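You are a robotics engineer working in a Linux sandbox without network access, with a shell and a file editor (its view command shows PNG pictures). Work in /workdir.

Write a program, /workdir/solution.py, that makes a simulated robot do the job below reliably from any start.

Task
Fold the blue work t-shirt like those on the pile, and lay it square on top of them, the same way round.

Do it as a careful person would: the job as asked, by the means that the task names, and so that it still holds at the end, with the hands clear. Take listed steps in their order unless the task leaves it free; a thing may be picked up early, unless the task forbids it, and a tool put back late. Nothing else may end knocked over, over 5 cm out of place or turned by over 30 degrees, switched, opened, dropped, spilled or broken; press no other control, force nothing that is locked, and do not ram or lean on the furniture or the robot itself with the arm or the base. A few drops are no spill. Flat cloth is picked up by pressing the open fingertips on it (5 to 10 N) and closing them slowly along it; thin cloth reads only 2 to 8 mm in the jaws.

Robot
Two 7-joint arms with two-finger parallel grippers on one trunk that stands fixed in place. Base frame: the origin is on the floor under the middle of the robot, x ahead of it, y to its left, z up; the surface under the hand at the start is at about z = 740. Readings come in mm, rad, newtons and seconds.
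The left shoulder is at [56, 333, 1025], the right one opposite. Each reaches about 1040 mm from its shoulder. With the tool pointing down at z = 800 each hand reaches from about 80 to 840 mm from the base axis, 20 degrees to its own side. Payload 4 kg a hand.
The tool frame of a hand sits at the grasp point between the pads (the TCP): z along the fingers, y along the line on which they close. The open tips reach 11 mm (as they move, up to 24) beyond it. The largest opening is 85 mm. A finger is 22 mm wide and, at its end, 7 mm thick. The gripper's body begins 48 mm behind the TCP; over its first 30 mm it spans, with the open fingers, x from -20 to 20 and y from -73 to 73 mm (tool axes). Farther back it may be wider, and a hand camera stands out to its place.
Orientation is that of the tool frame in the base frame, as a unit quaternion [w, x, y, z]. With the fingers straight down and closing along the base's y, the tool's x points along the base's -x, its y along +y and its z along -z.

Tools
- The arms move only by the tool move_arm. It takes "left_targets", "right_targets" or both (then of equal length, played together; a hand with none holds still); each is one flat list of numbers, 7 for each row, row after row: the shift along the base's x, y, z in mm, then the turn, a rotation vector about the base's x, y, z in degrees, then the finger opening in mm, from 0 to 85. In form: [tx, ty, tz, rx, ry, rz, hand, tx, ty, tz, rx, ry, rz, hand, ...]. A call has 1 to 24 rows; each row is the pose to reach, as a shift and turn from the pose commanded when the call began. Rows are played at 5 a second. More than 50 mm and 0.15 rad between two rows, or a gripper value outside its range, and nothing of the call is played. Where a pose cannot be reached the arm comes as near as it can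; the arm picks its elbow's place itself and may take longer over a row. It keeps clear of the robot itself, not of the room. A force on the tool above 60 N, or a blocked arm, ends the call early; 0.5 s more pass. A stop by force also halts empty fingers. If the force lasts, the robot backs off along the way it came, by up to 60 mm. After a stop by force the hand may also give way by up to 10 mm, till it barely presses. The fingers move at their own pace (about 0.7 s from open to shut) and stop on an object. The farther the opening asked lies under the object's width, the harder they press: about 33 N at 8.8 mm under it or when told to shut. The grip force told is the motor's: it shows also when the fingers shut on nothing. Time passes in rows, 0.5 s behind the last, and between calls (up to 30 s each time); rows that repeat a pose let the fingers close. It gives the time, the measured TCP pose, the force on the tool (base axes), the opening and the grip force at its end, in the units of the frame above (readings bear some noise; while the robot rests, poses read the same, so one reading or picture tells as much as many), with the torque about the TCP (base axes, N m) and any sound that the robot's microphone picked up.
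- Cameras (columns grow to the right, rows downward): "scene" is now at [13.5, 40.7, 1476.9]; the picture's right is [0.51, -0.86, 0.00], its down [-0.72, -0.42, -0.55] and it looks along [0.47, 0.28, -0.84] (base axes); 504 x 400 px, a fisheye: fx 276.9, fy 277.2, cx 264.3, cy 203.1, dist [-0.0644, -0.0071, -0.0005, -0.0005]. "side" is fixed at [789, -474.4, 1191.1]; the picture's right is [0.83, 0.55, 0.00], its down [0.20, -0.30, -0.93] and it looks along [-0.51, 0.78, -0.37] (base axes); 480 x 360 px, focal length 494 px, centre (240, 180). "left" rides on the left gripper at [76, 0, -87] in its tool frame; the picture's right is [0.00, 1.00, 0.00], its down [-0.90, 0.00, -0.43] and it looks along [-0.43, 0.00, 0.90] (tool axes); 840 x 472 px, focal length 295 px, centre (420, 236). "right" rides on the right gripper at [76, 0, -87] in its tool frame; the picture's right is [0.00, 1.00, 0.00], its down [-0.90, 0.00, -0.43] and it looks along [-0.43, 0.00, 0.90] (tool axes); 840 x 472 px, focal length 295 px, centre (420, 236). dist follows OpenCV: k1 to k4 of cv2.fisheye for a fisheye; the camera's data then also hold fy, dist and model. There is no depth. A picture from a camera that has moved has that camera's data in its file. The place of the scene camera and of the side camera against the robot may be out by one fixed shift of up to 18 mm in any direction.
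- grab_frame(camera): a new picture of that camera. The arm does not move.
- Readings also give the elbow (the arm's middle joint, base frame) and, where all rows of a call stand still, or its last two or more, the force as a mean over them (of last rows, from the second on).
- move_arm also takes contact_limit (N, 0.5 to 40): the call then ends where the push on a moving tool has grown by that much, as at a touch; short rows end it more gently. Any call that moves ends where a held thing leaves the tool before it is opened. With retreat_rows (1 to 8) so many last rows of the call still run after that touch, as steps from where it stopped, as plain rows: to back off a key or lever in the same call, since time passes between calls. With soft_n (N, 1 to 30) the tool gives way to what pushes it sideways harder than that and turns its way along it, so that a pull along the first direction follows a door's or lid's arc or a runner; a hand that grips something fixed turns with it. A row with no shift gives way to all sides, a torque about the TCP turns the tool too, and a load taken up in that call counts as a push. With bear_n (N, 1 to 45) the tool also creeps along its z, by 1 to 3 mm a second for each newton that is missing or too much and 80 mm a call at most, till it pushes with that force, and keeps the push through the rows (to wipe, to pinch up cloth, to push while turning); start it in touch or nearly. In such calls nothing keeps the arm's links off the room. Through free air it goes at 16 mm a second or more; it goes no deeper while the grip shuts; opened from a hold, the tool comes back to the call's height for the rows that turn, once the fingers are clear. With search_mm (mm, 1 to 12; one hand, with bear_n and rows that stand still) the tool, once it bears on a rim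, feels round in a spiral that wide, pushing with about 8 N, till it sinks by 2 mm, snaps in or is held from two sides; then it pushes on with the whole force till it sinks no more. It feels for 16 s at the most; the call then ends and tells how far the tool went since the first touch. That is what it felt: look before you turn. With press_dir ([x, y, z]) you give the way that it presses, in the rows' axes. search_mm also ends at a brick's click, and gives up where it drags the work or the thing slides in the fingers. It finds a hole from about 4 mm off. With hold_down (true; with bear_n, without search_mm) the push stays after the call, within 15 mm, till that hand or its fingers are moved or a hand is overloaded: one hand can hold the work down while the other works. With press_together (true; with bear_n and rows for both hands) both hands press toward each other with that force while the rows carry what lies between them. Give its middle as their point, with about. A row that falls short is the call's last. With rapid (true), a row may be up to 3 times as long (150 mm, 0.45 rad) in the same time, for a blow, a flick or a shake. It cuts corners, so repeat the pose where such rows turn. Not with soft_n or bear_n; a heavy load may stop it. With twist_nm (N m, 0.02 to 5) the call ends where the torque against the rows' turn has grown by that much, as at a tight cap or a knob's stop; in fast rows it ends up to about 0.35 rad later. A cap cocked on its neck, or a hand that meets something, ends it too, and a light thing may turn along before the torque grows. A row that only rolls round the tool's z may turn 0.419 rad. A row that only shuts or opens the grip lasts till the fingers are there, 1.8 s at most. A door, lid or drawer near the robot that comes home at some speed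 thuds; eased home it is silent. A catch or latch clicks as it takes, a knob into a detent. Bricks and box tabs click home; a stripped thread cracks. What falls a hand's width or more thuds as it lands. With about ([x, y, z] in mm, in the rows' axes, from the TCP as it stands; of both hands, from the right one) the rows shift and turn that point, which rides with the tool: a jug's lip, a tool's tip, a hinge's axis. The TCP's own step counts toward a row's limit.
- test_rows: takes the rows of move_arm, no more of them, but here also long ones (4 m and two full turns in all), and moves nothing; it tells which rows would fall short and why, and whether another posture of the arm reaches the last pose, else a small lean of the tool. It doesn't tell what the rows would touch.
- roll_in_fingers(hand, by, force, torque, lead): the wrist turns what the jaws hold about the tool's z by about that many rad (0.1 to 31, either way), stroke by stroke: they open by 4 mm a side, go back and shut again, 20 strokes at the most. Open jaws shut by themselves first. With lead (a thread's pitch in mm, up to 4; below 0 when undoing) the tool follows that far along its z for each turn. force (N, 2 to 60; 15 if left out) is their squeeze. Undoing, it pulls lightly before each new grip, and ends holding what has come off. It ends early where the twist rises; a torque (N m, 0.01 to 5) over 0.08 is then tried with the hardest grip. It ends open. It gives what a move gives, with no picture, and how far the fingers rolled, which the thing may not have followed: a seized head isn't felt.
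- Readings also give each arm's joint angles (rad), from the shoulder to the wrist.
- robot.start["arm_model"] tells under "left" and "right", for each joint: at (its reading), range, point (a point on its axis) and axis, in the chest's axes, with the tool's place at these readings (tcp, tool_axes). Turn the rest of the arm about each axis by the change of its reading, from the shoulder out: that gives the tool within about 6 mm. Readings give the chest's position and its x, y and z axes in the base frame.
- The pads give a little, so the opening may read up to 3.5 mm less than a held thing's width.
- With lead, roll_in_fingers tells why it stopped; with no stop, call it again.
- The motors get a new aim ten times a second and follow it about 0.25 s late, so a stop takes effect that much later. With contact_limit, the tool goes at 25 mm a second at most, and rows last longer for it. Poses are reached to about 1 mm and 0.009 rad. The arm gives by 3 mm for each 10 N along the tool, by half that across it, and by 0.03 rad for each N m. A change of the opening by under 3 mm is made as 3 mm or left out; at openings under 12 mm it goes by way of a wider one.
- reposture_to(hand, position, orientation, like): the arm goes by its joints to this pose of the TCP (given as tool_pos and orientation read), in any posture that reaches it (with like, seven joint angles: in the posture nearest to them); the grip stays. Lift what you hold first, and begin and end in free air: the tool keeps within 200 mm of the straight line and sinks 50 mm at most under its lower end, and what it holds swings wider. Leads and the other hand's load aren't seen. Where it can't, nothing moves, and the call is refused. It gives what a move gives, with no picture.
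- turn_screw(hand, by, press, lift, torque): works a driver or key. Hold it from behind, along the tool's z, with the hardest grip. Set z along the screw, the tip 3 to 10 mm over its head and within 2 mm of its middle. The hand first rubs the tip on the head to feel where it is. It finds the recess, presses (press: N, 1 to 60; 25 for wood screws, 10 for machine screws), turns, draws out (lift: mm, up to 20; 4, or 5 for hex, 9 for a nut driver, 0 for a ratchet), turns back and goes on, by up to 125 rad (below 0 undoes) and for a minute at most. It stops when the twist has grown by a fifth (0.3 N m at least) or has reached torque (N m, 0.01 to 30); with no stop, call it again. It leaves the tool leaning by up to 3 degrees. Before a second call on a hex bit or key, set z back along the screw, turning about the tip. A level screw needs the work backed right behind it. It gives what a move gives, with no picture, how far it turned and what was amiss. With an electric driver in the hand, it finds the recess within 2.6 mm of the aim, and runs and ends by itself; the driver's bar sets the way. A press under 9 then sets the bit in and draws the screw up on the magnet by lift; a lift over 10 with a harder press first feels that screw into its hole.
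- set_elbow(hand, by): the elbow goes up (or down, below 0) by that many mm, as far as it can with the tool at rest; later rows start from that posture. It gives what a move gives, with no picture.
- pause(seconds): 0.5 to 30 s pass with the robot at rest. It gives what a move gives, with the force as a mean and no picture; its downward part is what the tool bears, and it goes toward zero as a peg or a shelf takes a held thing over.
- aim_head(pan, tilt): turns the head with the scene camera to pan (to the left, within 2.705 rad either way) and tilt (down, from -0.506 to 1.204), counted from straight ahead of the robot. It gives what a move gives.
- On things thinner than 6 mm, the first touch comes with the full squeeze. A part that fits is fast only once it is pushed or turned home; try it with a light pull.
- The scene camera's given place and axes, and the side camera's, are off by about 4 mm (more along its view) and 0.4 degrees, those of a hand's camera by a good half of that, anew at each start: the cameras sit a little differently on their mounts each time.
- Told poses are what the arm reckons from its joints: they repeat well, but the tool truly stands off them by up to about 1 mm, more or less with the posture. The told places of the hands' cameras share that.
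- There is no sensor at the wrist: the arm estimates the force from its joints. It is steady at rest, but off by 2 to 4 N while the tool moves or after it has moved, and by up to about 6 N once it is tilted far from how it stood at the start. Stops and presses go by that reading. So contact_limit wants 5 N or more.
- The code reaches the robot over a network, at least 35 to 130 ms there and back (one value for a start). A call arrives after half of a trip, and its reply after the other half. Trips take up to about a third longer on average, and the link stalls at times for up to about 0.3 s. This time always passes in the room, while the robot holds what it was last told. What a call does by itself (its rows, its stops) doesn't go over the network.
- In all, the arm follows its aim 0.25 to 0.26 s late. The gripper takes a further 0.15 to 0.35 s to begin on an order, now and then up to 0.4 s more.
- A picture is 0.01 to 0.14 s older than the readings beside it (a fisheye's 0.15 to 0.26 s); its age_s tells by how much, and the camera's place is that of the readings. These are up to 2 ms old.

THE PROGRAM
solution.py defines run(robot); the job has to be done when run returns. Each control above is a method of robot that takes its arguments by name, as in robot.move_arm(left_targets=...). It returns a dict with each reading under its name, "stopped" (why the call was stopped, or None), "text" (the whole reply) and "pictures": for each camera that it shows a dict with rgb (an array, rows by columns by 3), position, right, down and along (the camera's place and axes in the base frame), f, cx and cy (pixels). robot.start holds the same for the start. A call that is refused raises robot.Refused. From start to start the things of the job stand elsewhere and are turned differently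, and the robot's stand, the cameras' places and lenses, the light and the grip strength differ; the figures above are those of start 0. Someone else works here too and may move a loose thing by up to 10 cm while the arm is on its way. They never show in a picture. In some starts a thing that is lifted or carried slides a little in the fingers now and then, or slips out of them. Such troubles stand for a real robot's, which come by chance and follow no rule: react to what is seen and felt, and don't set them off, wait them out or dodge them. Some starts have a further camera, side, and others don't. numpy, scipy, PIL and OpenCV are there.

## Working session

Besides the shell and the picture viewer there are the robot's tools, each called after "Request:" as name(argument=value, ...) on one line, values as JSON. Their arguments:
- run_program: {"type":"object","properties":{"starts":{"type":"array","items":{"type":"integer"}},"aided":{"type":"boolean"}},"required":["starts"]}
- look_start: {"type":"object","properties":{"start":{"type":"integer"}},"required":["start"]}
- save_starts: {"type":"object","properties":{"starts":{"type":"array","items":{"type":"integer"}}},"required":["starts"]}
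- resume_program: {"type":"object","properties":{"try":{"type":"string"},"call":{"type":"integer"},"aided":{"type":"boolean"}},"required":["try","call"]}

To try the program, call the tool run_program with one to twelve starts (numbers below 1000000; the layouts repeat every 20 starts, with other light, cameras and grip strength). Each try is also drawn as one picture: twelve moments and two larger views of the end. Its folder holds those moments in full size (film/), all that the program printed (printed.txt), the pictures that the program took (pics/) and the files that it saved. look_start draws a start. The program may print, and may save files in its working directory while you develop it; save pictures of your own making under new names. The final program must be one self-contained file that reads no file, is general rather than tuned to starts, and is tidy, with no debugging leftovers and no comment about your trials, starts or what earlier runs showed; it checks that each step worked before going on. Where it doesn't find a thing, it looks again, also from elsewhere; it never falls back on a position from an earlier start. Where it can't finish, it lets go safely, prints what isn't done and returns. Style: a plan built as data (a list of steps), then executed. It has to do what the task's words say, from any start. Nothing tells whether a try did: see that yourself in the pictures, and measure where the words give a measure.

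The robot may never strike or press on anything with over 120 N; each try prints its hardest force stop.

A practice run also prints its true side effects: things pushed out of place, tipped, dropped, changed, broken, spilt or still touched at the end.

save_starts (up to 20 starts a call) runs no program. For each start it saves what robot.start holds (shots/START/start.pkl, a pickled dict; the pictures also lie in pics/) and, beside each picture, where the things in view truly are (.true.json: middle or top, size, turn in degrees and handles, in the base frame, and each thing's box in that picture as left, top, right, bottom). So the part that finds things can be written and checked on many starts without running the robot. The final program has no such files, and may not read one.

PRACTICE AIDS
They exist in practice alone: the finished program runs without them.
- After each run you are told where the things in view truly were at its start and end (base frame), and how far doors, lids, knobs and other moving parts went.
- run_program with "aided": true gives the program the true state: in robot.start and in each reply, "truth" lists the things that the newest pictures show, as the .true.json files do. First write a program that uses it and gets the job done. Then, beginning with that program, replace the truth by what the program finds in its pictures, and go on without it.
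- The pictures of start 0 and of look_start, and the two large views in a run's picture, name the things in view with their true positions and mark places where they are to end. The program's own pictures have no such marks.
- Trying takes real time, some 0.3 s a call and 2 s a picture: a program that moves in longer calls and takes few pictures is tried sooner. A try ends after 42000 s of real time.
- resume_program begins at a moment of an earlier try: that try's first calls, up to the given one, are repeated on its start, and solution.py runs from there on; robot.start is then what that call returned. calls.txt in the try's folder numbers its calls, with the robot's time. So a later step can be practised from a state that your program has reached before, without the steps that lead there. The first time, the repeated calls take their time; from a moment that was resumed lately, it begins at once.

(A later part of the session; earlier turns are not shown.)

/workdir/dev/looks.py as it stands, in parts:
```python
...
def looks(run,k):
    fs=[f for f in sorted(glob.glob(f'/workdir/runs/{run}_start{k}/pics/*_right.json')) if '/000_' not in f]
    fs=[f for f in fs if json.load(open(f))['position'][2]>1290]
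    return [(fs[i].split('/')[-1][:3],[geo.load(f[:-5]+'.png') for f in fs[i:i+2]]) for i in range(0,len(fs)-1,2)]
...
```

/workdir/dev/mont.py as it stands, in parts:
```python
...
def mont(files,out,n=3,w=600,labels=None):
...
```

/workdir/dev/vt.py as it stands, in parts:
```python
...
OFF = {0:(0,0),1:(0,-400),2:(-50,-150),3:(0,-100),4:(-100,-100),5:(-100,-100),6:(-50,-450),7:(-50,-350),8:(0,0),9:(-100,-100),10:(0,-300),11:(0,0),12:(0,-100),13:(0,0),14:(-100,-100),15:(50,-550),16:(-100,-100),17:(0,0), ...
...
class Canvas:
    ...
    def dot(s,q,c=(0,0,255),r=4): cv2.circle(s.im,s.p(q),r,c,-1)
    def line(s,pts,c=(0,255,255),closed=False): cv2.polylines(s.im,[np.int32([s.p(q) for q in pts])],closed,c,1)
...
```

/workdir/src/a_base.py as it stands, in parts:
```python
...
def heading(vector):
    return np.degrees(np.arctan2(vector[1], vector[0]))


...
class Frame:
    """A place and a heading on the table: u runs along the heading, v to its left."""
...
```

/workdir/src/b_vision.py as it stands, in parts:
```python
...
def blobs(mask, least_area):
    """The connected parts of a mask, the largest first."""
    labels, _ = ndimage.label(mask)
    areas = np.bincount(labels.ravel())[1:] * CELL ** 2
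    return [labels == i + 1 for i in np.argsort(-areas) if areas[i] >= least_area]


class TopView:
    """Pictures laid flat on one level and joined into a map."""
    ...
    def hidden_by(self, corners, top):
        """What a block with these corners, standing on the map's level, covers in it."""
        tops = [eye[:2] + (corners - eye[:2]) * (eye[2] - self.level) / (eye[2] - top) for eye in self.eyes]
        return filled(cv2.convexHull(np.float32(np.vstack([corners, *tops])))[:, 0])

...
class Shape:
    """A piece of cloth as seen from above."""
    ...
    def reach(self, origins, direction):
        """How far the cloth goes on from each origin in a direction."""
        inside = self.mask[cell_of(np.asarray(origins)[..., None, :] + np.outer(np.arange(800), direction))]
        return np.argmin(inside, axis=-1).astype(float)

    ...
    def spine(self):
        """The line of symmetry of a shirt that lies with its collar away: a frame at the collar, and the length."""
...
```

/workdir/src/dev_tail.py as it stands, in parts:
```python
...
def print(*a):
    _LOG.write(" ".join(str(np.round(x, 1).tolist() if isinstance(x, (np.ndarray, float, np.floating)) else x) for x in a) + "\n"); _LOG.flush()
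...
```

```bash
cd /workdir && sed -n 1,420p src/c_steps.py
```

```text
# ------------------------------------------------------------------ handwork

Grip = namedtuple("Grip", "place yaw tilt", defaults=(0.0,))


class Job:
    """What is known of the table, and the moves that the steps are made of."""

    def __init__(self, robot):
        self.arms = Arms(robot)
        self.table = NOMINAL_TABLE
        self.open_x = 500.0         # hands move sideways only nearer than this
        self.near = self.far = self.left = self.right = self.middle = self.room = None
        self.pile = self.pile_top = self.stack = None
        self.pile_heading = 0.0     # as it was found
        self.pushed = 0.0           # how far the pile has been pushed to its left
        self.view = self.shirt = None
        self.heading = 0.0          # from the shirt's hem or fold toward its collar
        self.faults = []

    def way_out(self, hand):
        x, y, z = self.arms.tip(hand)
        ways = [Way(np.array([x, y, max(z, self.table + 120)]))]
        return ways + [Way(np.array([self.open_x, y, max(z, self.table + 220)]))] * int(x > self.open_x)

    def way_in(self, hand, place, yaw, opening):
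        ways = self.way_out(hand)
        if np.linalg.norm(self.arms.tip(hand)[:2] - place) < 200:
            ways = ways[:1]
        elif place[0] > self.open_x:
            ways.append(Way(np.array([self.open_x, place[1], self.table + 220]), yaw, opening))
        return ways + [Way(lifted(place, self.table + 120), yaw, opening)]

    def take_pictures(self, y):
        """Two pictures from high over the table, of its near and of its far half."""
        arms, ends = self.arms, {"left": parked("left"), "right": looking(y, 10)}
        arms.move({hand: self.way_out(hand) + [end] for hand, end in ends.items()})
        for hand, end in ends.items():
            if arms.is_wound_up(hand):
                arms.unwind(hand, end)
        near_half = arms.picture("right")
        arms.move({"right": looking(y, 28)})
        return [near_half, arms.picture("right")]

    def see_shirt(self):
        frame, length, width = self.pile
        corners = frame.at(np.array([-1, -1, 1, 1]) * (length / 2 + 12) + 6, np.array([-1, 1, 1, -1]) * (width / 2 + 10))
        for y in self.middle + self.pushed / 2 + np.array([-60, -260, 140]):
            view = TopView(self.take_pictures(y), self.table + 5)
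            found = blobs(view.cloth & ~view.hidden_by(corners, self.pile_top), 15000)
            if found:
                self.view, self.shirt = view, Shape(found[0])
                return self.shirt
        raise Trouble("the shirt is not to be seen")

    def see_pile(self, frame, top):
        """The outline of the pile around a rough frame."""
        for y in frame.origin[1] + np.array([0, 80]):
            view = TopView(self.take_pictures(y), top - 10)
            for mask in blobs(view.cloth & ~grown(self.shirt.mask, 10) if self.shirt else view.cloth, 50000):
                box = Shape(mask).box(frame)
                if 300 < box.length < 460 and 220 < box.width < 360:
                    self.view = view
                    return box
        raise Trouble("the pile's outline is not to be seen")

    def is_unmoved(self, hand, place):
        """Whether the hand's camera sees the cloth around a place as it was at the last look."""
        before, now = self.view.cloth, TopView([self.arms.picture(hand)], self.view.level)
        around = (np.linalg.norm(GRID - place, axis=-1) < 55) & now.seen & ~(grown(before, 14) & grown(~before, 14))
        return (before != now.cloth)[around].sum() <= 0.3 * around.sum()

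    def set_down(self, grips, opening, freedom=45, thickness=0.0, force=7, check=True):
        """Brings the open fingertips down on places and presses them on."""
        arms, ends = self.arms, {}
        for hand, grip in grips.items():
            tip = lifted(grip.place, self.table + thickness + 7 - shortening(opening))
            pose, yaw = (level_pose(hand, tip, grip.yaw, freedom, grip.tilt) if freedom
                         else (natural_pose(hand, tip, grip.yaw), grip.yaw))
            sag = np.abs(pose.as_matrix()[2, :2]) @ [11, opening / 2 + 3]
            ends[hand] = Way(tip + [0, 0, sag], yaw, opening, pose)
        arms.move({hand: self.way_in(hand, end.tip[:2], end.yaw, opening) for hand, end in ends.items()})
        if check and not all(self.is_unmoved(hand, grip.place) for hand, grip in grips.items()):
            raise Trouble("the shirt has been moved")
        arms.move({hand: [end._replace(tip=end.tip + [0, 0, 25]), end] for hand, end in ends.items()})
        arms.press(grips, force)

    def feel_height(self, place, about):
        arms = self.arms
        arms.move({"right": self.way_in("right", place, 0, 36) + [Way(lifted(place, about + 22))]})
        if not arms.touch_down("right", self.table - 30):
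            raise Trouble("the hand found nothing under it")
        arms.press(["right"], 5)
        return arms.tip("right")[2]

    def take(self, grip_for, hands, opening, least=1.2, **setting):
        """Presses the open fingertips on the cloth and closes them along it; a hand that gets too little tries wider."""
        arms = self.arms
        for attempt in range(3):
            wide = opening + 12 * attempt
            self.set_down({hand: grip_for(hand, wide) for hand in hands}, wide, check=attempt == 0, **setting)
            arms.shut_slowly(hands, 7)
            stuck = [hand for hand in hands if arms.squeeze(hand) < 12]
            if stuck:       # the fingers can only close up once they are off the table
                arms.move({hand: arms.shifted(hand, [0, 0, 8]) for hand in stuck}, rest=2)
            empty = [hand for hand in hands if arms.width(hand) < max(least - 0.4 * attempt, 1.2)]
            arms.holding |= set(hands) - set(empty)
            if not empty:
                return
            arms.set_fingers(empty, opening)
            hands = empty
        raise Trouble("the cloth did not come into the fingers")

    def pinch(self, grips, opening=38):
        """Pinches the cloth up at given places, and farther inside if that fails."""
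        def grip_for(hand, wide):
            place, yaw, _ = grips[hand]
            return Grip(place + 0.75 * (wide - opening) * unit(self.shirt.centre - place), yaw)
        self.take(grip_for, list(grips), opening)

    def take_edges(self, spots, yaw, opening, tilt, least):
        """Takes all layers at the edge ahead of each hand's frame, with one finger just beyond that edge."""
        def grip_for(hand, wide):
            spot = spots[hand]
            beyond = self.shirt.reach(spot.at(0, [-10, 0, 10]), spot.u).max() + 8
            if spot.u[0] < -0.5:
                beyond = min(beyond, (self.near + 6 - spot.origin[0]) / spot.u[0])
            return Grip(spot.at(beyond - wide / 2), yaw, tilt * np.sign(wrapped(yaw - spot.angle)))
        self.take(grip_for, HANDS, opening, least, freedom=9, thickness=3, force=8)

    def release(self, hands, opening=34, brush=(0, 0), aside=(0, 0)):
        """Opens the fingers, brushes along the cloth, rises and steps aside."""
        self.arms.set_fingers(hands, opening)
        self.arms.move({hand: [Way(self.arms.tip(hand) + lifted(shift, z)) for shift, z in
                               ((brush, 0), (brush, 85), (aside, 120))] for hand in hands})

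    def carry(self, path, half, yaw=None, skew=0.0, **options):
        """Moves both hands side by side along (frame, z, slope) entries.

        With skew the left hand holds that much more cloth than the mean, and the right one that much less.
        It is made up for in the direction of the slope, which is 0 ahead and 90 upward.
        """
        def way(side, frame, z, slope=90):
            ahead, up = side * skew * toward(slope)
            return Way(lifted(frame.at(ahead, side * half), z + up), None if yaw is None else frame.angle + yaw)
        self.arms.move({hand: [way(SIDE[hand], *entry) for entry in path] for hand in HANDS}, **options)

    def fold_over(self, targets, height=20, **leaving):
        """Takes what the hands hold over in an arch to the targets, and lets go."""
        ways = {}
        for hand, target in targets.items():
            start, end = self.arms.tip(hand), lifted(target, self.table + height)
            end[2] = max(end[2], self.table + clearance(natural_pose(hand, end, self.arms.at[hand].yaw)))
            rise = np.array([0, 0, 8 + 0.38 * np.linalg.norm(end - start)])
            ways[hand] = [Way(start + share * (end - start) + up * rise)
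                          for share, up in ((0.1, 0.32), (0.5, 1), (0.88, 0.36), (1, 0))]
        self.arms.move(ways, step=32)
        self.release(targets, **leaving)

    def slide(self, grips, frames, opening):
        """Presses the fingertips on the cloth and slides it from the first frame through the others."""
        arms, start = self.arms, frames[0]
        self.set_down(grips, opening, freedom=0, thickness=5, force=5)
        frames = [one.part_way(other, share) for one, other in zip(frames, frames[1:])
                  for share in np.linspace(0, 1, 2 + int(abs(other.angle - one.angle) / 16))[1:]]
        arms.move({hand: [Way(lifted(frame.at(*start.local(grip.place)), arms.tip(hand)[2]),
                              grip.yaw + frame.angle - start.angle) for frame in frames]
                   for hand, grip in grips.items()}, step=28, bear_n=5, press_dir=DOWN)
        arms.move({hand: arms.raised(hand, 90) for hand in grips})

    def push_pile(self, shift):
        """Pushes the pile that far to its left (or right) with the sides of the open fingers."""
        arms, side = self.arms, np.sign(shift)
        box, frame = self.stack or self.pile, Frame(self.pile.frame.origin, self.pile_heading)
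        frame = frame.moved(0, frame.local(box.frame.origin)[1])

        def beside(v):
            tip = lifted(frame.at(0, v), self.table - 2)
            return Way(tip, frame.angle - 90, 85, level_pose("right", tip, frame.angle - 90, 0, pitch=-15 * side)[0])
        for gap in (23, 34, 44):
            start = -side * (box.width / 2 + gap)
            entry = beside(start)
            arms.move({"right": self.way_in("right", entry.tip[:2], entry.yaw, 85)
                       + [entry._replace(tip=lifted(entry.tip, self.pile_top + 20))]})
            arms.touch_down("right", self.table - 2)
            if arms.tip("right")[2] < self.table + 16:
                break
        else:
            raise Trouble("the fingers did not get down beside the pile")
        end = shift - side * (self.pile.width / 2 + 11)
        arms.move({"right": [beside(v) for v in np.linspace(start, end, 2 + int(abs(shift) / 55))[1:]]}, step=14)
        back = lifted(-side * 10 * frame.v, 0)
        arms.move({"right": [arms.shifted("right", back), Way(arms.tip("right") + back + [0, 0, 110])]})
        seen = self.see_pile(frame.moved(0, shift), self.pile_top)
        self.pushed += frame.local(seen.frame.origin)[1]
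        return seen

    def let_go(self):
        """Lays down what is still held, on the free table if it hangs high, and takes the hands away."""
        arms, held = self.arms, sorted(self.arms.holding)
        free = [hand for hand in HANDS if hand not in held]
        arms.holding.clear()
        with suppress(Trouble):
            if free and held:
                arms.set_fingers(free, 40)
                arms.move({hand: self.way_out(hand) + [parked(hand)] for hand in free})
            if any(arms.tip(hand)[2] > self.table + 280 for hand in held):
                y = self.middle + self.pushed / 2
                places = {hand: (self.near + 250, y + SIDE[hand] * 130 * (len(held) - 1)) for hand in held}
                arms.move({hand: Way(lifted(place, arms.tip(hand)[2])) for hand, place in places.items()})
            if held:
                arms.move({hand: arms.raised(hand, min(self.pile_top + 15 - arms.tip(hand)[2], 0)) for hand in held})
        with suppress(Trouble):
            arms.set_fingers(HANDS, 40)
            arms.move({hand: self.way_out(hand) for hand in HANDS})


# --------------------------------------------------------------------- steps

LENGTH = 678.0              # of the shirt pulled straight, from its hem to the tips of its collar
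BODY = 235.0                # from its middle line to a side seam
HANG = 630.0                # from the grips at the hem to the shoulders
LAY = 605.0                 # how far the hands come back as they lay the shirt out
BITE = 30.0                 # what the grip at the hem and the bend of the fold take of the length
# The hands' ways as they open the heap: from the table's near edge, from its middle, and over it.
OPENING = {"left": [(100, 268, 438), (20, 340, 590), (330, 270, 300), (390, 208, 138), (390, 208, 28)],
           "right": [(100, -152, 438), (20, -230, 550), (350, -260, 250), (440, -265, 150), (455, -265, 80)]}
# What the laid-out shirt covers, from the middle of its collar.
OUTLINE = np.array([(-30, 225), (-90, 265), (-160, 265), (-240, 265), (-290, 235), (-420, 230),
                    (-30, -225), (-110, -282), (-220, -282), (-290, -238), (-420, -238)], float)


def survey(job):
    """Finds the pile by its print, feels the heights, and maps the free table."""
    arms = job.arms
    ahead = np.mean([arms.robot.start[hand + "_tool_pos"][1] for hand in HANDS])
    arms.unwind("left", parked("left"))
    arms.unwind("right", looking(ahead, 10))
    for y in ahead + np.array([0, -400, 400]):
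        view = TopView(job.take_pictures(y), job.table + 30)
        logos = blobs(grown(view.logo, 10), 4000)
        if logos:
            break
    else:
        raise Trouble("the pile is not to be seen")
    rough = Frame(GRID[logos[0]].mean(axis=0), 0)
    job.pile_top = job.feel_height(rough.origin, job.table + 80)
    frame, length, width = job.pile = job.see_pile(rough, job.pile_top)
    job.pile_heading = frame.angle
    job.right = frame.at(np.array([-length / 2, length / 2]), width / 2 + 8)[:, 1].max()
    job.middle = job.right + 330
    heap = job.see_shirt()
    top, rows = Shape(job.view.surface_around(heap.mask)), np.arange(-60, 61, 10.0)
    job.room = top.depth
    job.near, job.far = (heap.centre[0] + way * np.median(top.reach(Frame(heap.centre, 0).at(0, rows), [way, 0]))
                         for way in (-1, 1))
    job.left = job.middle + np.median(top.reach(Frame((job.near, job.middle), 0).at(np.arange(50, 250, 10.0)), [0, 1]))
    job.middle, job.open_x = (job.left + job.right) / 2, job.near + 400
    bare = Shape(top.mask & ~heap.mask & (GRID[..., 0] < job.open_x))
    job.table = job.feel_height(bare.points[np.argmax(bare.depth[bare.mask])], job.table + 10)
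    job.see_shirt()


def is_spread(shirt):
    """Whether the shirt lies drawn out, with the two corners of its hem toward the robot."""
    across = np.subtract(*shirt.corners(0))
    return shirt.area > 110000 and 300 < np.linalg.norm(across) < 540 and abs(heading(across) - 90) < 35


def open_by_sleeves(job):
    """Lifts the heap by its two loose ends and draws it out, so that the hem comes to lie in front."""
    heap = job.shirt
    if is_spread(heap):
        return
    angle = heading(np.subtract(*heap.corners(0))) - 90
    job.pinch({"left": Grip(heap.farthest(angle + 150, 17), 0), "right": Grip(heap.farthest(angle - 125, 11), 0)}, 40)
    origin = np.array([job.near, job.middle, job.table])
    job.arms.move({hand: [job.arms.raised(hand, 180)] + [Way(origin + point) for point in path[:2]]
                   for hand, path in OPENING.items()}, rest=2)
    job.arms.move({hand: [Way(origin + point) for point in path[2:]] for hand, path in OPENING.items()})
    job.release(HANDS, 40)
    if not is_spread(job.see_shirt()):
        raise Trouble("the hem does not lie open")


def hem_travel(job):
    """How far the hem has to go up for the fold to leave the length of those on the pile."""
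    return 2 * (LENGTH - BITE - job.pile.length - 2)


def landing(job):
    """Where the collar can come down: as far out as the arms reach and the things around allow."""
    best, best_worth = None, -np.inf
    for x in np.arange(min(job.near + 50 + LAY, job.far - 30), job.near + 400, -10):
        for y in job.middle + np.arange(-160, 61, 5):
            frame = Frame((x, y), heading((LAY, min(y - job.right - 255, 0))))
            gap = job.room[cell_of(frame.at(*OUTLINE.T))].min()
            reached = (all(distance(hand, frame.at(0, SIDE[hand] * 200)) < 965 for hand in HANDS)
                       and distance("left", frame.at(NEAREST_X + hem_travel(job) - x, 95)) < 1005)
            worth = x + 2 * min(gap, 35) - 0.01 * abs(y - job.middle) - 300 * (gap == 0)
            if reached and worth > best_worth:
                best, best_worth = frame, worth
    if best is None:
        raise Trouble("there is no room to lay out the shirt")
    return best


def is_flat(shirt):
    """Whether the body has its full width and both sleeves are out."""
    frame, _ = shirt.spine()
    sleeves, body = frame.at(np.arange(-250, -90, 10.0)), frame.at(np.arange(-440, -290, 10.0))
    return all(shirt.reach(sleeves, side * frame.v).max() > 245 and np.median(shirt.reach(body, side * frame.v)) > 200
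               for side in (1, -1))


def lay_face_down(job):
    """Lifts the shirt by its hem and lays it toward the robot, collar first; once more if it is not flat then."""
    for _ in range(2):
        if not is_spread(job.shirt):
            raise Trouble("the hem does not lie open", back_to=open_by_sleeves)
        corners = job.shirt.corners(0)
        angle = heading(np.subtract(*corners)) - 90
        job.take_edges({hand: Frame(corner, angle).moved(30, -SIDE[hand] * 60, turn=SIDE[hand] * 90)
                        for hand, corner in zip(HANDS, corners)}, angle, 48, tilt=4, least=2.7)
        start, land = Frame(np.mean([job.arms.tip(hand) for hand in HANDS], axis=0), angle), landing(job)
        half = BODY - 42
        job.carry([(start.part_way(land, share), job.table + z)
                   for share, z in ((0.28, 240), (0.66, 575), (0.9, HANG + 105), (1, HANG + 45))], half, rest=5)
        end = max(-LAY, (NEAREST_X - land.at(0, -half)[0]) / land.u[0])
        job.carry([(land.moved(u), job.table + z) for u, z in
                   ((-5, HANG + 12), (end + 100, end + LAY + 120), (end, end + LAY + 15))], half, step=38)
        job.release(HANDS)
        shirt = job.see_shirt()
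        if is_flat(shirt) or land.at(end)[0] < job.near + 20:
            break
    if (job.view.logo & shirt.mask).sum() * CELL ** 2 > 1000:
        raise Trouble("the shirt lies face up")
    if shirt.area < 380 * shirt.spine()[1] or shirt.spine()[1] < 400:
        raise Trouble("the shirt does not lie flat")


def fold_in(job, about, spread, half, room=45, forward=0.0):
    """Folds in what stands out beyond half from the middle line, near a place along it. Tells whether anything did."""
    frame, _ = job.shirt.spine()
    places = GRID[(job.shirt.depth > 22) & (job.room > room)]
    u, v = frame.local(places).T
    grips, targets = {}, {}
    for hand, side in SIDE.items():
        too_far = np.linalg.norm(places - SHOULDER[hand][:2], axis=1) > 900
        best = np.argmax(side * v - (u - about) ** 2 / spread - 1000 * too_far)
        excess = side * v[best] + 22 - half
        if excess > 20:
            grips[hand] = Grip(places[best], -20 * side)
            target = frame.at(u[best] + forward, v[best] - side * max(2 * (excess - 28), excess + 15))
            targets[hand] = np.maximum(target, [NEAREST_X, -np.inf])
    if grips:
        job.pinch(grips)
        for hand, target in targets.items():
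            job.fold_over({hand: target}, aside=SIDE[hand] * 150 * frame.v + np.clip(-330 - about, -80, 80) * frame.u)
        job.see_shirt()
    return bool(grips)


def check_sides(job, first, last, excess):
    """Makes sure that the sides stand out by no more than excess between two shares of the length from the collar."""
    frame, length = job.shirt.spine()
    along = frame.at(-length * np.linspace(first, last, 30))
    if max(job.shirt.reach(along, side * frame.v).max() for side in (1, -1)) > job.pile.width / 2 + excess:
        raise Trouble("a side still stands out")


def widest(job, first, last):
    """Where the shirt is widest between two shares of its length, and how much wider than the pile it is there."""
    frame, length = job.shirt.spine()
    along = -length * np.linspace(first, last, 40)
    widths = sum(job.shirt.reach(frame.at(along), side * frame.v) for side in (1, -1))
    return along[np.argmax(widths)], widths.max() - job.pile.width


def half_width(job):
    """How far from the middle line the sides are folded; the folds spread a little as they settle."""
    return job.pile.width / 2 - 9


def fold_sleeves(job):
    fold_in(job, -160, 150, half_width(job), room=60, forward=8)
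    check_sides(job, 0.1, 0.3, 70)


def slide_up(job):
    """Slides the shirt away by its shoulders if its hem hangs over the table's edge."""
    frame, length = job.shirt.spine()
    by = job.near + 20 + LENGTH - frame.origin[0]
    if frame.at(-length)[0] > job.near + 16 or by < 25:
        return
    place = frame.at(by - 120)
    hand = min(HANDS, key=lambda hand: distance(hand, place))
    job.slide({hand: Grip(frame.at(-120), bearing(hand, place))}, [frame, frame.moved(by)], 85)
    if job.see_shirt().spine()[1] < LENGTH - 70:
        raise Trouble("the hem has not come up on the table")


def fold_lower_sides(job):
    """Folds in the sides near the hem, and pulls their seams straight on the way."""
    fold_in(job, 60 - job.shirt.spine()[1], 60, half_width(job) - 8, forward=-30)
    check_sides(job, 0.85, 0.95, 50)


def draw_in_seams(job):
    """Takes the side seams, which lie on top now, farther in where the sides bulge between the sleeves and the hem."""
    (frame, length), half = job.shirt.spine(), half_width(job)
    waist = frame.moved(-0.53 * length)
    edges = job.shirt.across(waist, 0, 140)
    bulging = {hand: edge for hand, edge in zip(HANDS, edges) if edge > half + 9 and edges.sum() > job.pile.width + 4}
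    for hand, edge in bulging.items():
        side, near_seam = SIDE[hand], min(2 * edge - BODY + 45, edge - 22)
        job.pinch({hand: Grip(waist.at(0, side * near_seam), -20 * side)})
        job.fold_over({hand: waist.at(0, side * (near_seam - 2 * (edge - half) - 10))}, aside=side * 180 * waist.v)
```

```bash
cd /workdir && sed -n 421,900p src/c_steps.py
```

```text
    if bulging:
        job.see_shirt()


def tuck_in(job):
    """Takes in whatever still sticks out at the sides."""
    for _ in range(2):
        about, excess = widest(job, 0.08, 0.95)
        if excess < 20 or not fold_in(job, about, 300, half_width(job)):
            return
    if widest(job, 0.08, 0.95)[1] > 60:
        raise Trouble("a side still stands out")


def fold_in_half(job):
    """Draws the hem taut toward the robot and folds it up below the collar."""
    arms, (frame, length) = job.arms, job.shirt.spine()
    if length > job.pile.length + 60:
        sides = {u: job.shirt.across(frame, u, 40) for u in (-100, 50 - length)}
        chest, hem = (frame.at(u, (left - right) / 2) for u, (left, right) in sides.items())
        frame, half = Frame(chest, heading(chest - hem)).moved(100), max(sides[50 - length].mean() - 24, 85)
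        job.heading = frame.angle
        job.take_edges({hand: frame.moved(80 - length, side * half, turn=180) for hand, side in SIDE.items()},
                       frame.angle - 90, 52, tilt=5, least=2.4)
        held = np.mean([frame.local(arms.tip(hand))[0] for hand in HANDS])
        travel = hem_travel(job) - 1.5 * max(held + length - 18, 0)     # less for a hem that is held farther in
        nearest = (NEAREST_X - frame.at(0, np.array([-half, half]))[:, 0].min()) / frame.u[0]
        farthest = next(u for u in np.arange(0, -500, -5.0) if distance("left", frame.at(u, half)) < 1005)
        taut = max(min(held - 100, farthest - travel), nearest)
        job.carry([(frame.moved(taut), job.table + 14)], half, step=28)
        slack = max(np.clip(LENGTH - length, 0, 35) - (held - taut), 0)
        end = min(taut + travel - slack, farthest)
        job.fold_over({hand: frame.at(end, side * half) for hand, side in SIDE.items()}, height=30,
                      brush=22 * frame.u, aside=22 * frame.u)
        job.see_shirt()
    if abs(pack(job).length - job.pile.length) > 60:
        raise Trouble("the folded shirt has not the length of those on the pile")


def pack(job):
    return job.shirt.box(Frame(job.shirt.centre, job.heading))


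def pile_shift(job, reach=1005):
    """How far the pile has to come to the left for both hands to reach over its far end."""
    frame, length, _ = job.pile
    return next(shift for shift in np.arange(0, 700, 10.0)
                if distance("left", frame.at(length / 2 + 25, shift + 105)) < reach)


def turn_round(job):
    """Turns the folded shirt on the table, a quarter at a time, till its collar lies toward the robot."""
    last_y = min(job.right + max(255, pile_shift(job) + 215), job.left - 165)
    y = min(last_y, job.left - 255)
    quarters = [([Frame((job.near + 250, y), -90)], (-115, 90), (95, -90)),
                ([Frame((job.near + 185, at), -180) for at in sorted({y, last_y})], (-115, -90), (95, 90))]
    for goals, left, right in quarters:
        if job.heading > goals[0].angle + 20:
            frame = pack(job).frame
            job.slide({"left": Grip(frame.at(*left), 45), "right": Grip(frame.at(*right), 45)}, [frame] + goals, 40)
            job.heading = goals[0].angle
            job.see_shirt()
            if abs(pack(job).length - job.pile.length) > 60:
                raise Trouble("the shirt has not turned as it should")


def bring_pile_near(job):
    """Looks at the pile again, and pushes it toward the shirt if the left hand cannot reach over it."""
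    job.pile = job.see_pile(job.pile.frame, job.pile_top)
    gap = job.pile.frame.local(job.shirt.points)[:, 1].min() - job.pile.width / 2
    shift = min(pile_shift(job), gap - 35)
    if shift > 0:
        job.pile = job.push_pile(shift + 10)
        job.see_shirt()
    if pile_shift(job, 1060) > 0:
        raise Trouble("the pile is out of reach")


def lay_on_pile(job):
    """Lifts the folded shirt by its fold and lays it on the pile, collar first and face up."""
    arms, (frame, length, width) = job.arms, pack(job)
    fold, half = frame.moved(-length / 2, turn=180), min(width / 2 - 35, 100)
    with suppress(Trouble):     # leaves room for the left arm to reach across
        arms.unwind("right", arms.at["right"], RIGHT_ELBOW_OUT)
    job.take_edges({hand: fold.moved(-80, side * half) for hand, side in SIDE.items()}, fold.angle - 90, 52, tilt=11, least=5)
    left, right = (fold.local(arms.tip(hand))[0] for hand in HANDS)
    start, skew = fold.moved((left + right) / 2), np.clip((left - right) / 2, -12, 12)
    hang = np.clip(length, job.pile.length - 20, job.pile.length + 30) - 14
    end = job.pile.frame.moved(7 - hang / 2)
    over, top = end.moved(hang + 15), job.pile_top
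    job.carry([(start.moved(-10), job.table + 90, 20), (start.moved(-60), job.table + 260, 60),
               (start.moved(-60), top + hang + 34), (over.moved(-10), top + hang + 34), (over, top + hang + 24)],
              half + 2, -90, skew, step=40, rest=3)
    job.carry([(over.moved(-3), top + hang), (end.moved(60), top + 72, 150), (end, top + 15, 180)],
              half + 2, -90, skew, step=35)
    job.release(HANDS, 40)
    job.shirt, job.pile_top = None, top + 20


def check_pile(job):
    """Makes sure that the shirt lies face up on the pile, with its edges on the pile's."""
    frame, length, width = job.pile
    job.stack = job.see_pile(frame, job.pile_top)
    ends = np.array([[-1, 1, 0, 0], [0, 0, -1, 1]]) / 2
    edges = frame.local(job.stack.frame.at(*(ends * [[job.stack.length], [job.stack.width]])))
    off = np.abs(edges.T * np.abs(2 * ends) - ends * [[length], [width]]).max()
    if off > 25:
        job.faults.append("an edge of the shirt lies %.0f mm off the pile's" % off)
    if (job.view.logo & (np.linalg.norm(GRID - frame.origin, axis=-1) < 130)).sum() * CELL ** 2 < 1000:
        job.faults.append("the shirt's print does not show on top")


def put_pile_back(job):
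    for _ in range(3):
        if abs(job.pushed) < 25:
            return
        job.stack = job.push_pile(8 * np.sign(job.pushed) - job.pushed)
    raise Trouble("the pile does not go back to its place")


PLAN = [
    ("find the pile, the shirt and the free table", survey),
    ("open the shirt by its sleeves", open_by_sleeves),
    ("lay it out face down", lay_face_down),
    ("fold in the sleeves", fold_sleeves),
    ("bring the hem on to the table", slide_up),
    ("fold in the lower sides", fold_lower_sides),
    ("draw the side seams straight", draw_in_seams),
    ("tuck in what sticks out", tuck_in),
    ("fold it in half", fold_in_half),
    ("turn it round on the table", turn_round),
    ("bring the pile within reach", bring_pile_near),
    ("lay the shirt on the pile", lay_on_pile),
    ("check how it lies", check_pile),
    ("put the pile back in its place", put_pile_back),
]
RETRIES, MOST_SETBACKS = 2, 5


def run(robot):
    job, setbacks, index, upset = Job(robot), Counter(), 0, False
    steps = [step for _, step in PLAN]
    while index < len(PLAN):
        name, step = PLAN[index]
        print("step:", name)
        try:
            if upset and 0 < index <= steps.index(lay_on_pile):
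                job.see_shirt()
            step(job)
            index, upset = index + 1, False
        except Trouble as trouble:
            print("trouble:", trouble)
            setbacks[name] += 1
            job.let_go()
            if setbacks[name] > RETRIES or sum(setbacks.values()) > MOST_SETBACKS:
                break
            index, upset = steps.index(trouble.back_to or step), True
    left_over = job.faults + [name for name, _ in PLAN[index:]]
    print("not done: " + "; ".join(left_over) if left_over else "done")
```

```bash
cd /workdir && cat dev/vt.py dev/ends.py; PAD=1 python3 dev/looks.py 033 5 380 120:4:14 124:4:14; cat runs/033_start120/printed.txt
```

```text
import sys,glob,json; sys.path.insert(0,'/workdir/dev')
import geo; from mont import mont
import os
src=''.join(open('/workdir/src/'+f).read() for f in ('a_base.py','b_vision.py','c_steps.py') if os.path.exists('/workdir/src/'+f))
exec(compile(src,'src','exec'))
OFF = {0:(0,0),1:(0,-400),2:(-50,-150),3:(0,-100),4:(-100,-100),5:(-100,-100),6:(-50,-450),7:(-50,-350),8:(0,0),9:(-100,-100),10:(0,-300),11:(0,0),12:(0,-100),13:(0,0),14:(-100,-100),15:(50,-550),16:(-100,-100),17:(0,0),18:(-100,-400),19:(-100,-450)}
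def pics(run,k): return [geo.load(f) for f in sorted(glob.glob(f'/workdir/runs/{run}_start{k}/pics/*_right.png')) if '/000_' not in f]
class Canvas:
    def __init__(s,rgb,x0,x1,y0,y1,res=1.0,gamma=0.8):
        xs=np.arange(x1,x0,-res);ys=np.arange(y1,y0,-res);X,Y=np.meshgrid(xs,ys,indexing='ij')
        o=cv2.remap(np.float32(rgb),np.float32((Y-GRID[0,0,1])/CELL),np.float32((X-GRID[0,0,0])/CELL),cv2.INTER_LINEAR)
        s.im=np.ascontiguousarray(np.clip(255*(np.maximum(o,0)/255)**gamma,0,255).astype(np.uint8)[:,:,::-1]);s.a=(x1,y1,res)
    def p(s,q): return (int(round((s.a[1]-q[1])/s.a[2])),int(round((s.a[0]-q[0])/s.a[2])))
    def dot(s,q,c=(0,0,255),r=4): cv2.circle(s.im,s.p(q),r,c,-1)
    def line(s,pts,c=(0,255,255),closed=False): cv2.polylines(s.im,[np.int32([s.p(q) for q in pts])],closed,c,1)
    def mask(s,m,c=(0,255,0)):
        for k in cv2.findContours(np.uint8(m),cv2.RETR_LIST,cv2.CHAIN_APPROX_NONE)[0]: s.line(GRID[k[:,0,1],k[:,0,0]],c,True)
# usage: ends.py RUN width start...  : the end on the pile (T frame) with the outline of the pile as first seen (green) and its true box (yellow)
exec(open('/workdir/dev/looks.py').read().split("if __name__")[0])
run,w=sys.argv[1],int(sys.argv[2]); ims=[];lab=[]
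def pile_mask(P,z,c):
    v=TopView(P,z); m=[m for m in blobs(v.cloth,30000) if m[cell_of(c)]]
    return v,(m[0] if m else None)
for a in sys.argv[3:]:
    r,k=(a.split('_') if '_' in a else (run,a)); k=int(k); dx,dy=OFF[k%20]; L=looks(r,k); T=Frame((481+dx,-352+dy),1)
    v0,m0=pile_mask(L[1][1],769,T.origin); name,P=L[-1]; v,m=pile_mask(P,790,T.origin)
    c=Canvas(v.rgb,220+dx,740+dx,-572+dy,-132+dy,0.66,0.7); c.mask(m0)
    c.line(T.at(np.array([-186,-186,186,186]),np.array([-143,143,143,-143])),(0,255,255),True)
    ims.append(c.im); lab.append(f'{a}:{name}')
    for tag,mm in (('pile',m0),('end',m)):
        if mm is None: continue
        s=Shape(mm); b=s.box(T); u,vv=T.local(s.points).T; U,V=b.frame.local(s.points).T
        print(a,tag,f'box {b.length:.0f}x{b.width:.0f} at',np.round(T.local(b.frame.origin)),f'turn {b.frame.angle-1:.1f} | extent u {u.min():.0f} {u.max():.0f} v {vv.min():.0f} {vv.max():.0f} | own {np.ptp(U):.0f}x{np.ptp(V):.0f} fill {len(u)*4/np.ptp(U)/np.ptp(V):.2f}')
mont(ims,'/workdir/v/m.png',min(len(ims),3),w,lab)
step: find the pile, the shirt and the free table
step: open the shirt by its sleeves
step: lay it out face down
step: fold in the sleeves
step: bring the hem on to the table
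step: fold in the lower sides
step: draw the side seams straight
step: tuck in what sticks out
step: fold it in half
step: turn it round on the table
step: bring the pile within reach
step: lay the shirt on the pile
step: check how it lies
step: put the pile back in its place
done
```

View /workdir/v/m.png

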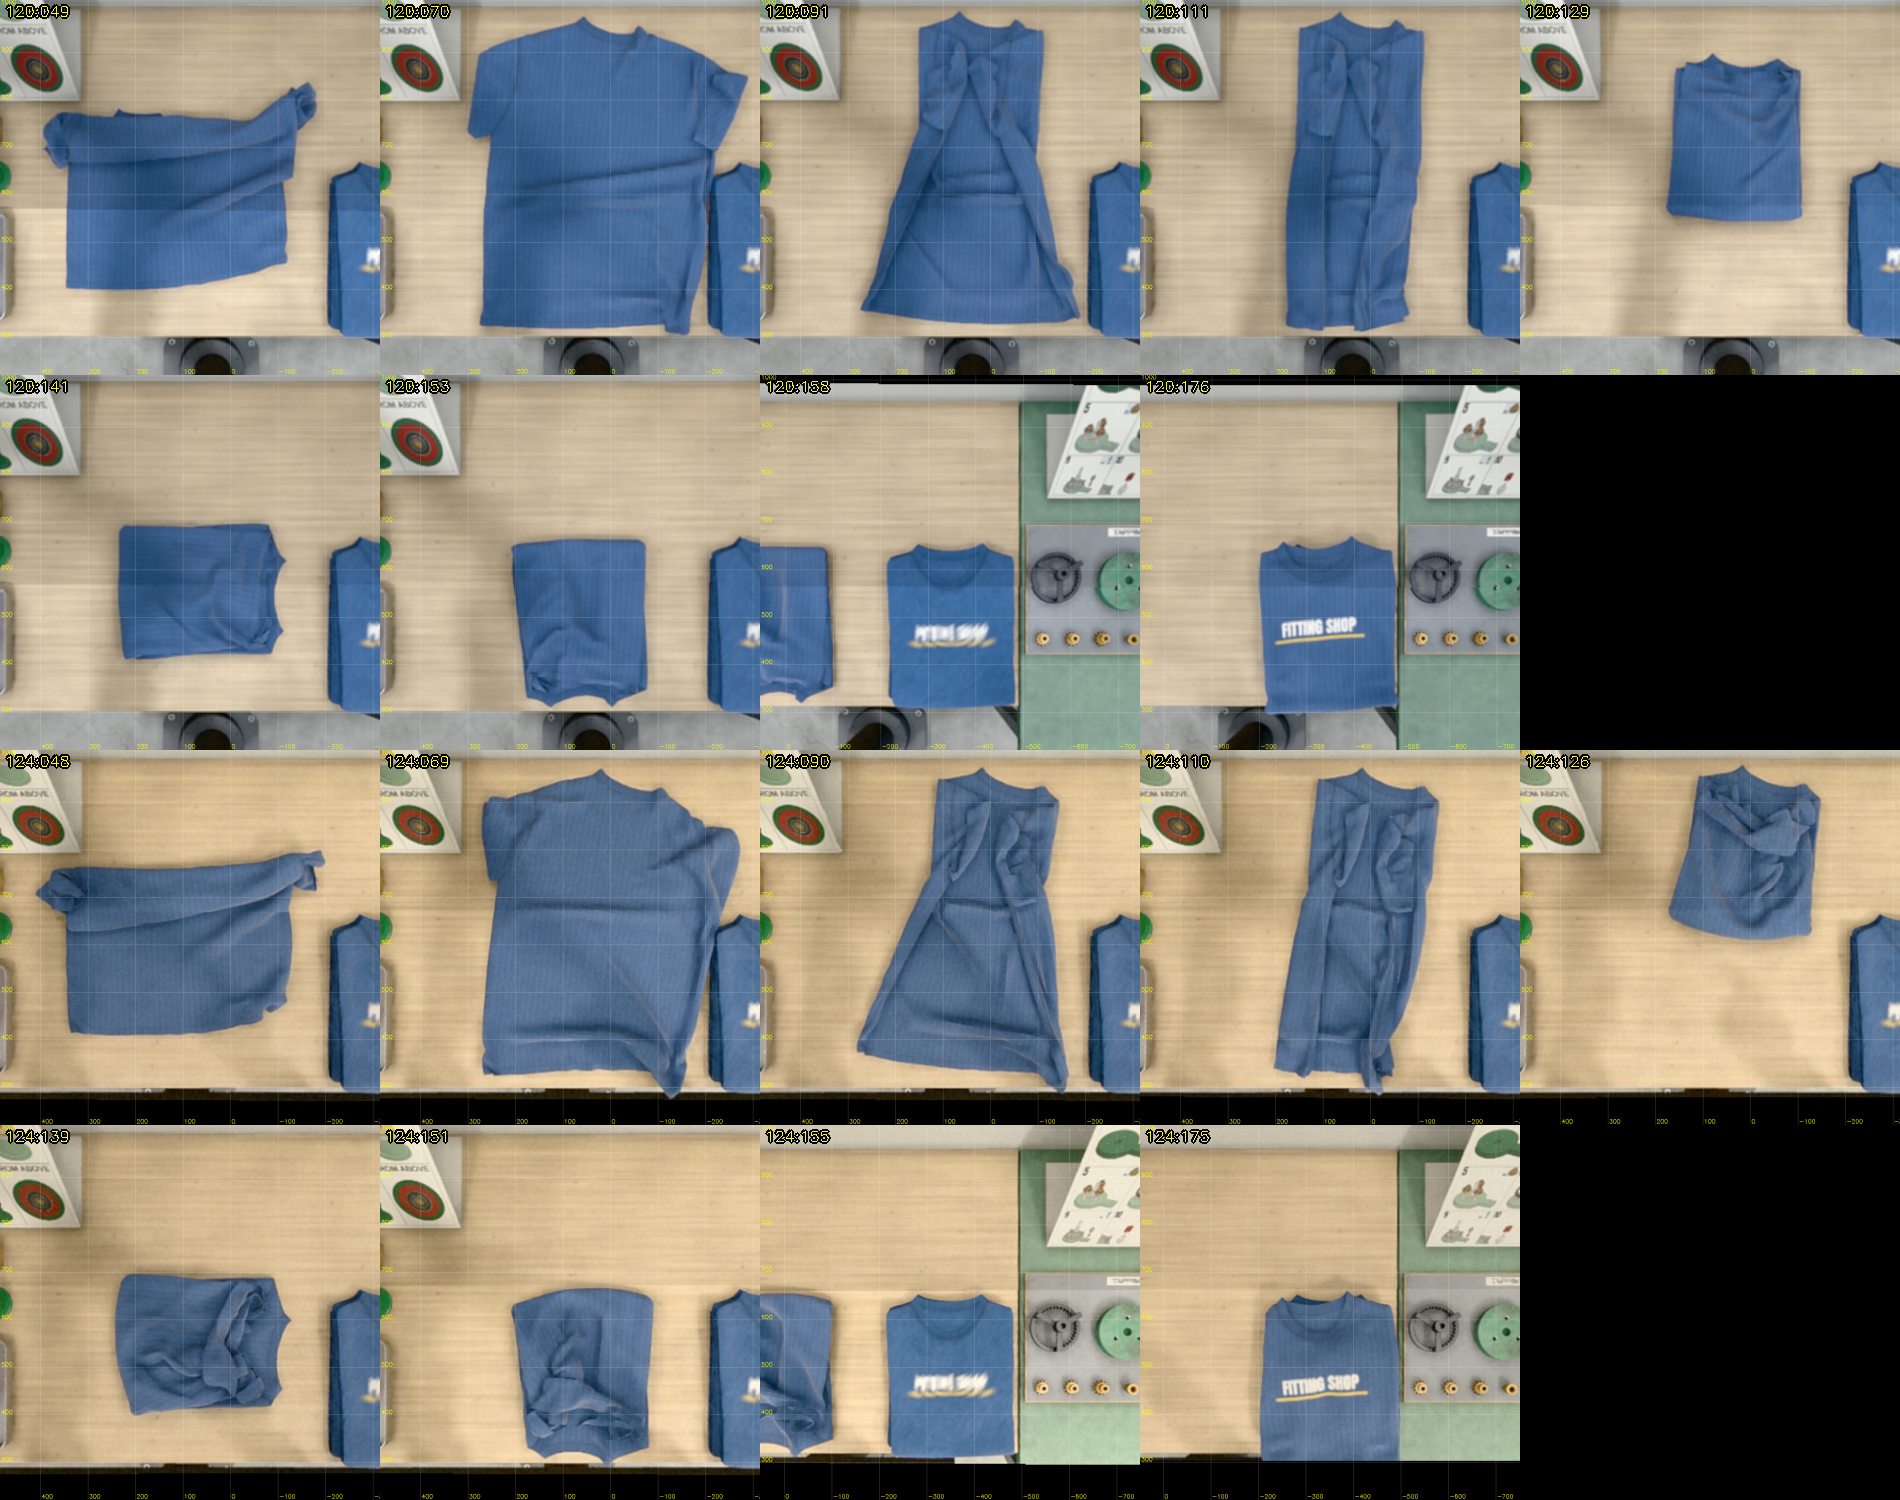

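```bash
cd /workdir && cat dev/lens.py; ls runs | grep -E "^0(2[6-9]|3)" | tr '\n' ' '; cat > dev/collar.py <<'EOF'
# usage: collar.py RUN_k ... : the look after lay_face_down with spine and collar
exec(open('/workdir/dev/looks.py').read().split("if __name__")[0])
def collar(shirt,frame):
    v=np.arange(-170,171,2.0)
    h=shirt.reach(frame.at(-130,v),frame.u)
    def at(c): return np.interp(c,v,h)
    cs=np.arange(-50,51,2.0); best=None
    C,W=np.meshgrid(cs,np.arange(50,76,2.0))
    sc=sum(2*at(C+s*W)-at(C+s*(W-30))-at(C+s*(W+30)) for s in (1,-1))
    i=np.unravel_index(np.argmax(sc),sc.shape)
    c,w=C[i],W[i]
    return c,w,sc[i],[frame.at(-130+at(c+s*w),c+s*w) for s in (1,-1)]
ims=[];lab=[]
for a in sys.argv[1:]:
    r,k=a.split('_'); k=int(k); dx,dy=OFF[k%20]
    for name,P in looks(r,k)[4:8]:
        v=TopView(P,745); T=Frame((481+dx,-352+dy),1)
        corners=T.at(np.array([-1,-1,1,1])*(180+12)+6,np.array([-1,1,1,-1])*(139+10))
        b=blobs(v.cloth&~v.hidden_by(corners,779),15000)
        if not b: continue
        s=Shape(b[0]); f,L=s.spine()
        if L<500 or s.area<380*L: continue
        c,w,sc,tips=collar(s,f)
        cv=Canvas(v.rgb,220+dx,1010+dx,-315+dy,485+dy,1.0,0.7); cv.line([f.at(0),f.at(-L)])
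        for t in tips: cv.dot(t)
        cv.dot(np.mean(tips,axis=0),(0,255,0))
        ims.append(cv.im[:,:,::-1][:,:,::-1]); lab.append(f'{a}:{name} {c:.0f}')
        print(a,name,f'len {L:.0f} angle {f.angle:.1f} collar off {c:.0f} half {w:.0f} score {sc:.0f} skew {heading(tips[0]-tips[1])-90-f.angle:.1f}')
        break
mont(ims,'/workdir/v/m.png',5,380,lab)
EOF
python3 dev/collar.py 031_122 031_123 031_126 031_127 031_130 031_135 033_120 033_121 033_124 033_138 033_146 033_155 $(ls runs | grep -E "^0(29|30)" | sed 's/_start/_/' | head -8)
```

```text
# usage: lens.py RUN_start ... : sizes at every look
exec(open('/workdir/dev/looks.py').read().split("if __name__")[0])
for a in sys.argv[1:]:
    r,k=a.split('_'); k=int(k); dx,dy=OFF[k%20]; L=looks(r,k); out=[]; hd=0; n=0
    pb=Shape([m for m in blobs(TopView(L[1][1],769).cloth,30000) if m[cell_of((481+dx,-352+dy))]][0]).box(Frame((481+dx,-352+dy),0))
    for name,P in L[6:]:
        v=TopView(P,745); ms=[m for m in blobs(v.cloth,50000)]
        m=max(ms,key=lambda m:GRID[m][:,1].mean()); sh=Shape(m)
        if n>=3: break
        f,ln=sh.spine()
        if ln>480: out.append(f'{name}: L{ln:.0f} a{f.angle:.0f} hem{f.at(-ln)[0]-dx:.0f}'); hd=f.angle
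        else:
            b=sh.box(Frame(sh.centre,[hd,-90,-180][n])); out.append(f'{name}: {b.length:.0f}x{b.width:.0f} a{b.frame.angle:.0f}'); n+=1
    v=TopView(L[-1][1],790); m=[m for m in blobs(v.cloth,30000) if m[cell_of((481+dx,-352+dy))]]
    if m: b=Shape(m[0]).box(pb.frame); out.append(f'END {b.length:.0f}x{b.width:.0f}')
    print(a,f'pile {pb.length:.0f}x{pb.width:.0f} |',' | '.join(out),flush=True)
026_start80 026_start81 026_start82 026_start84 026_start95 026_start99 028_start100 028_start101 028_start102 028_start104 028_start115 028_start119 029_start10 029_start102 029_start104 029_start2 029_start3 029_start7 030_start0 030_start102 030_start104 030_start115 030_start3 030_start7 031_start122 031_start123 031_start126 031_start127 031_start130 031_start135 032_start0 032_start1 032_start15 032_start18 032_start19 032_start6 033_start120 033_start121 033_start124 033_start138 033_start146 033_start155 031_122 069 len 644 angle -2.4 collar off 36 half 52 score 35 skew 1.1
031_123 076 len 648 angle -3.3 collar off 6 half 60 score 66 skew -7.1
031_126 071 len 595 angle -3.1 collar off -4 half 64 score 67 skew -5.8
031_127 072 len 646 angle -3.4 collar off 6 half 62 score 37 skew -13.2
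031_130 068 len 638 angle -4.4 collar off -42 half 62 score 73 skew -16.6
031_135 073 len 514 angle -1.4 collar off -28 half 64 score 62 skew -12.8
033_120 070 len 653 angle -3.3 collar off -10 half 58 score 70 skew -6.4
033_121 071 len 600 angle -1.0 collar off 6 half 62 score 57 skew -5.5
033_124 069 len 631 angle -6.4 collar off -32 half 66 score 74 skew -10.7
033_138 069 len 645 angle -4.9 collar off 10 half 64 score 72 skew -3.1
033_146 071 len 633 angle -0.2 collar off 12 half 62 score 66 skew -3.2
033_155 074 len 522 angle 1.0 collar off -4 half 64 score 72 skew -4.0
```

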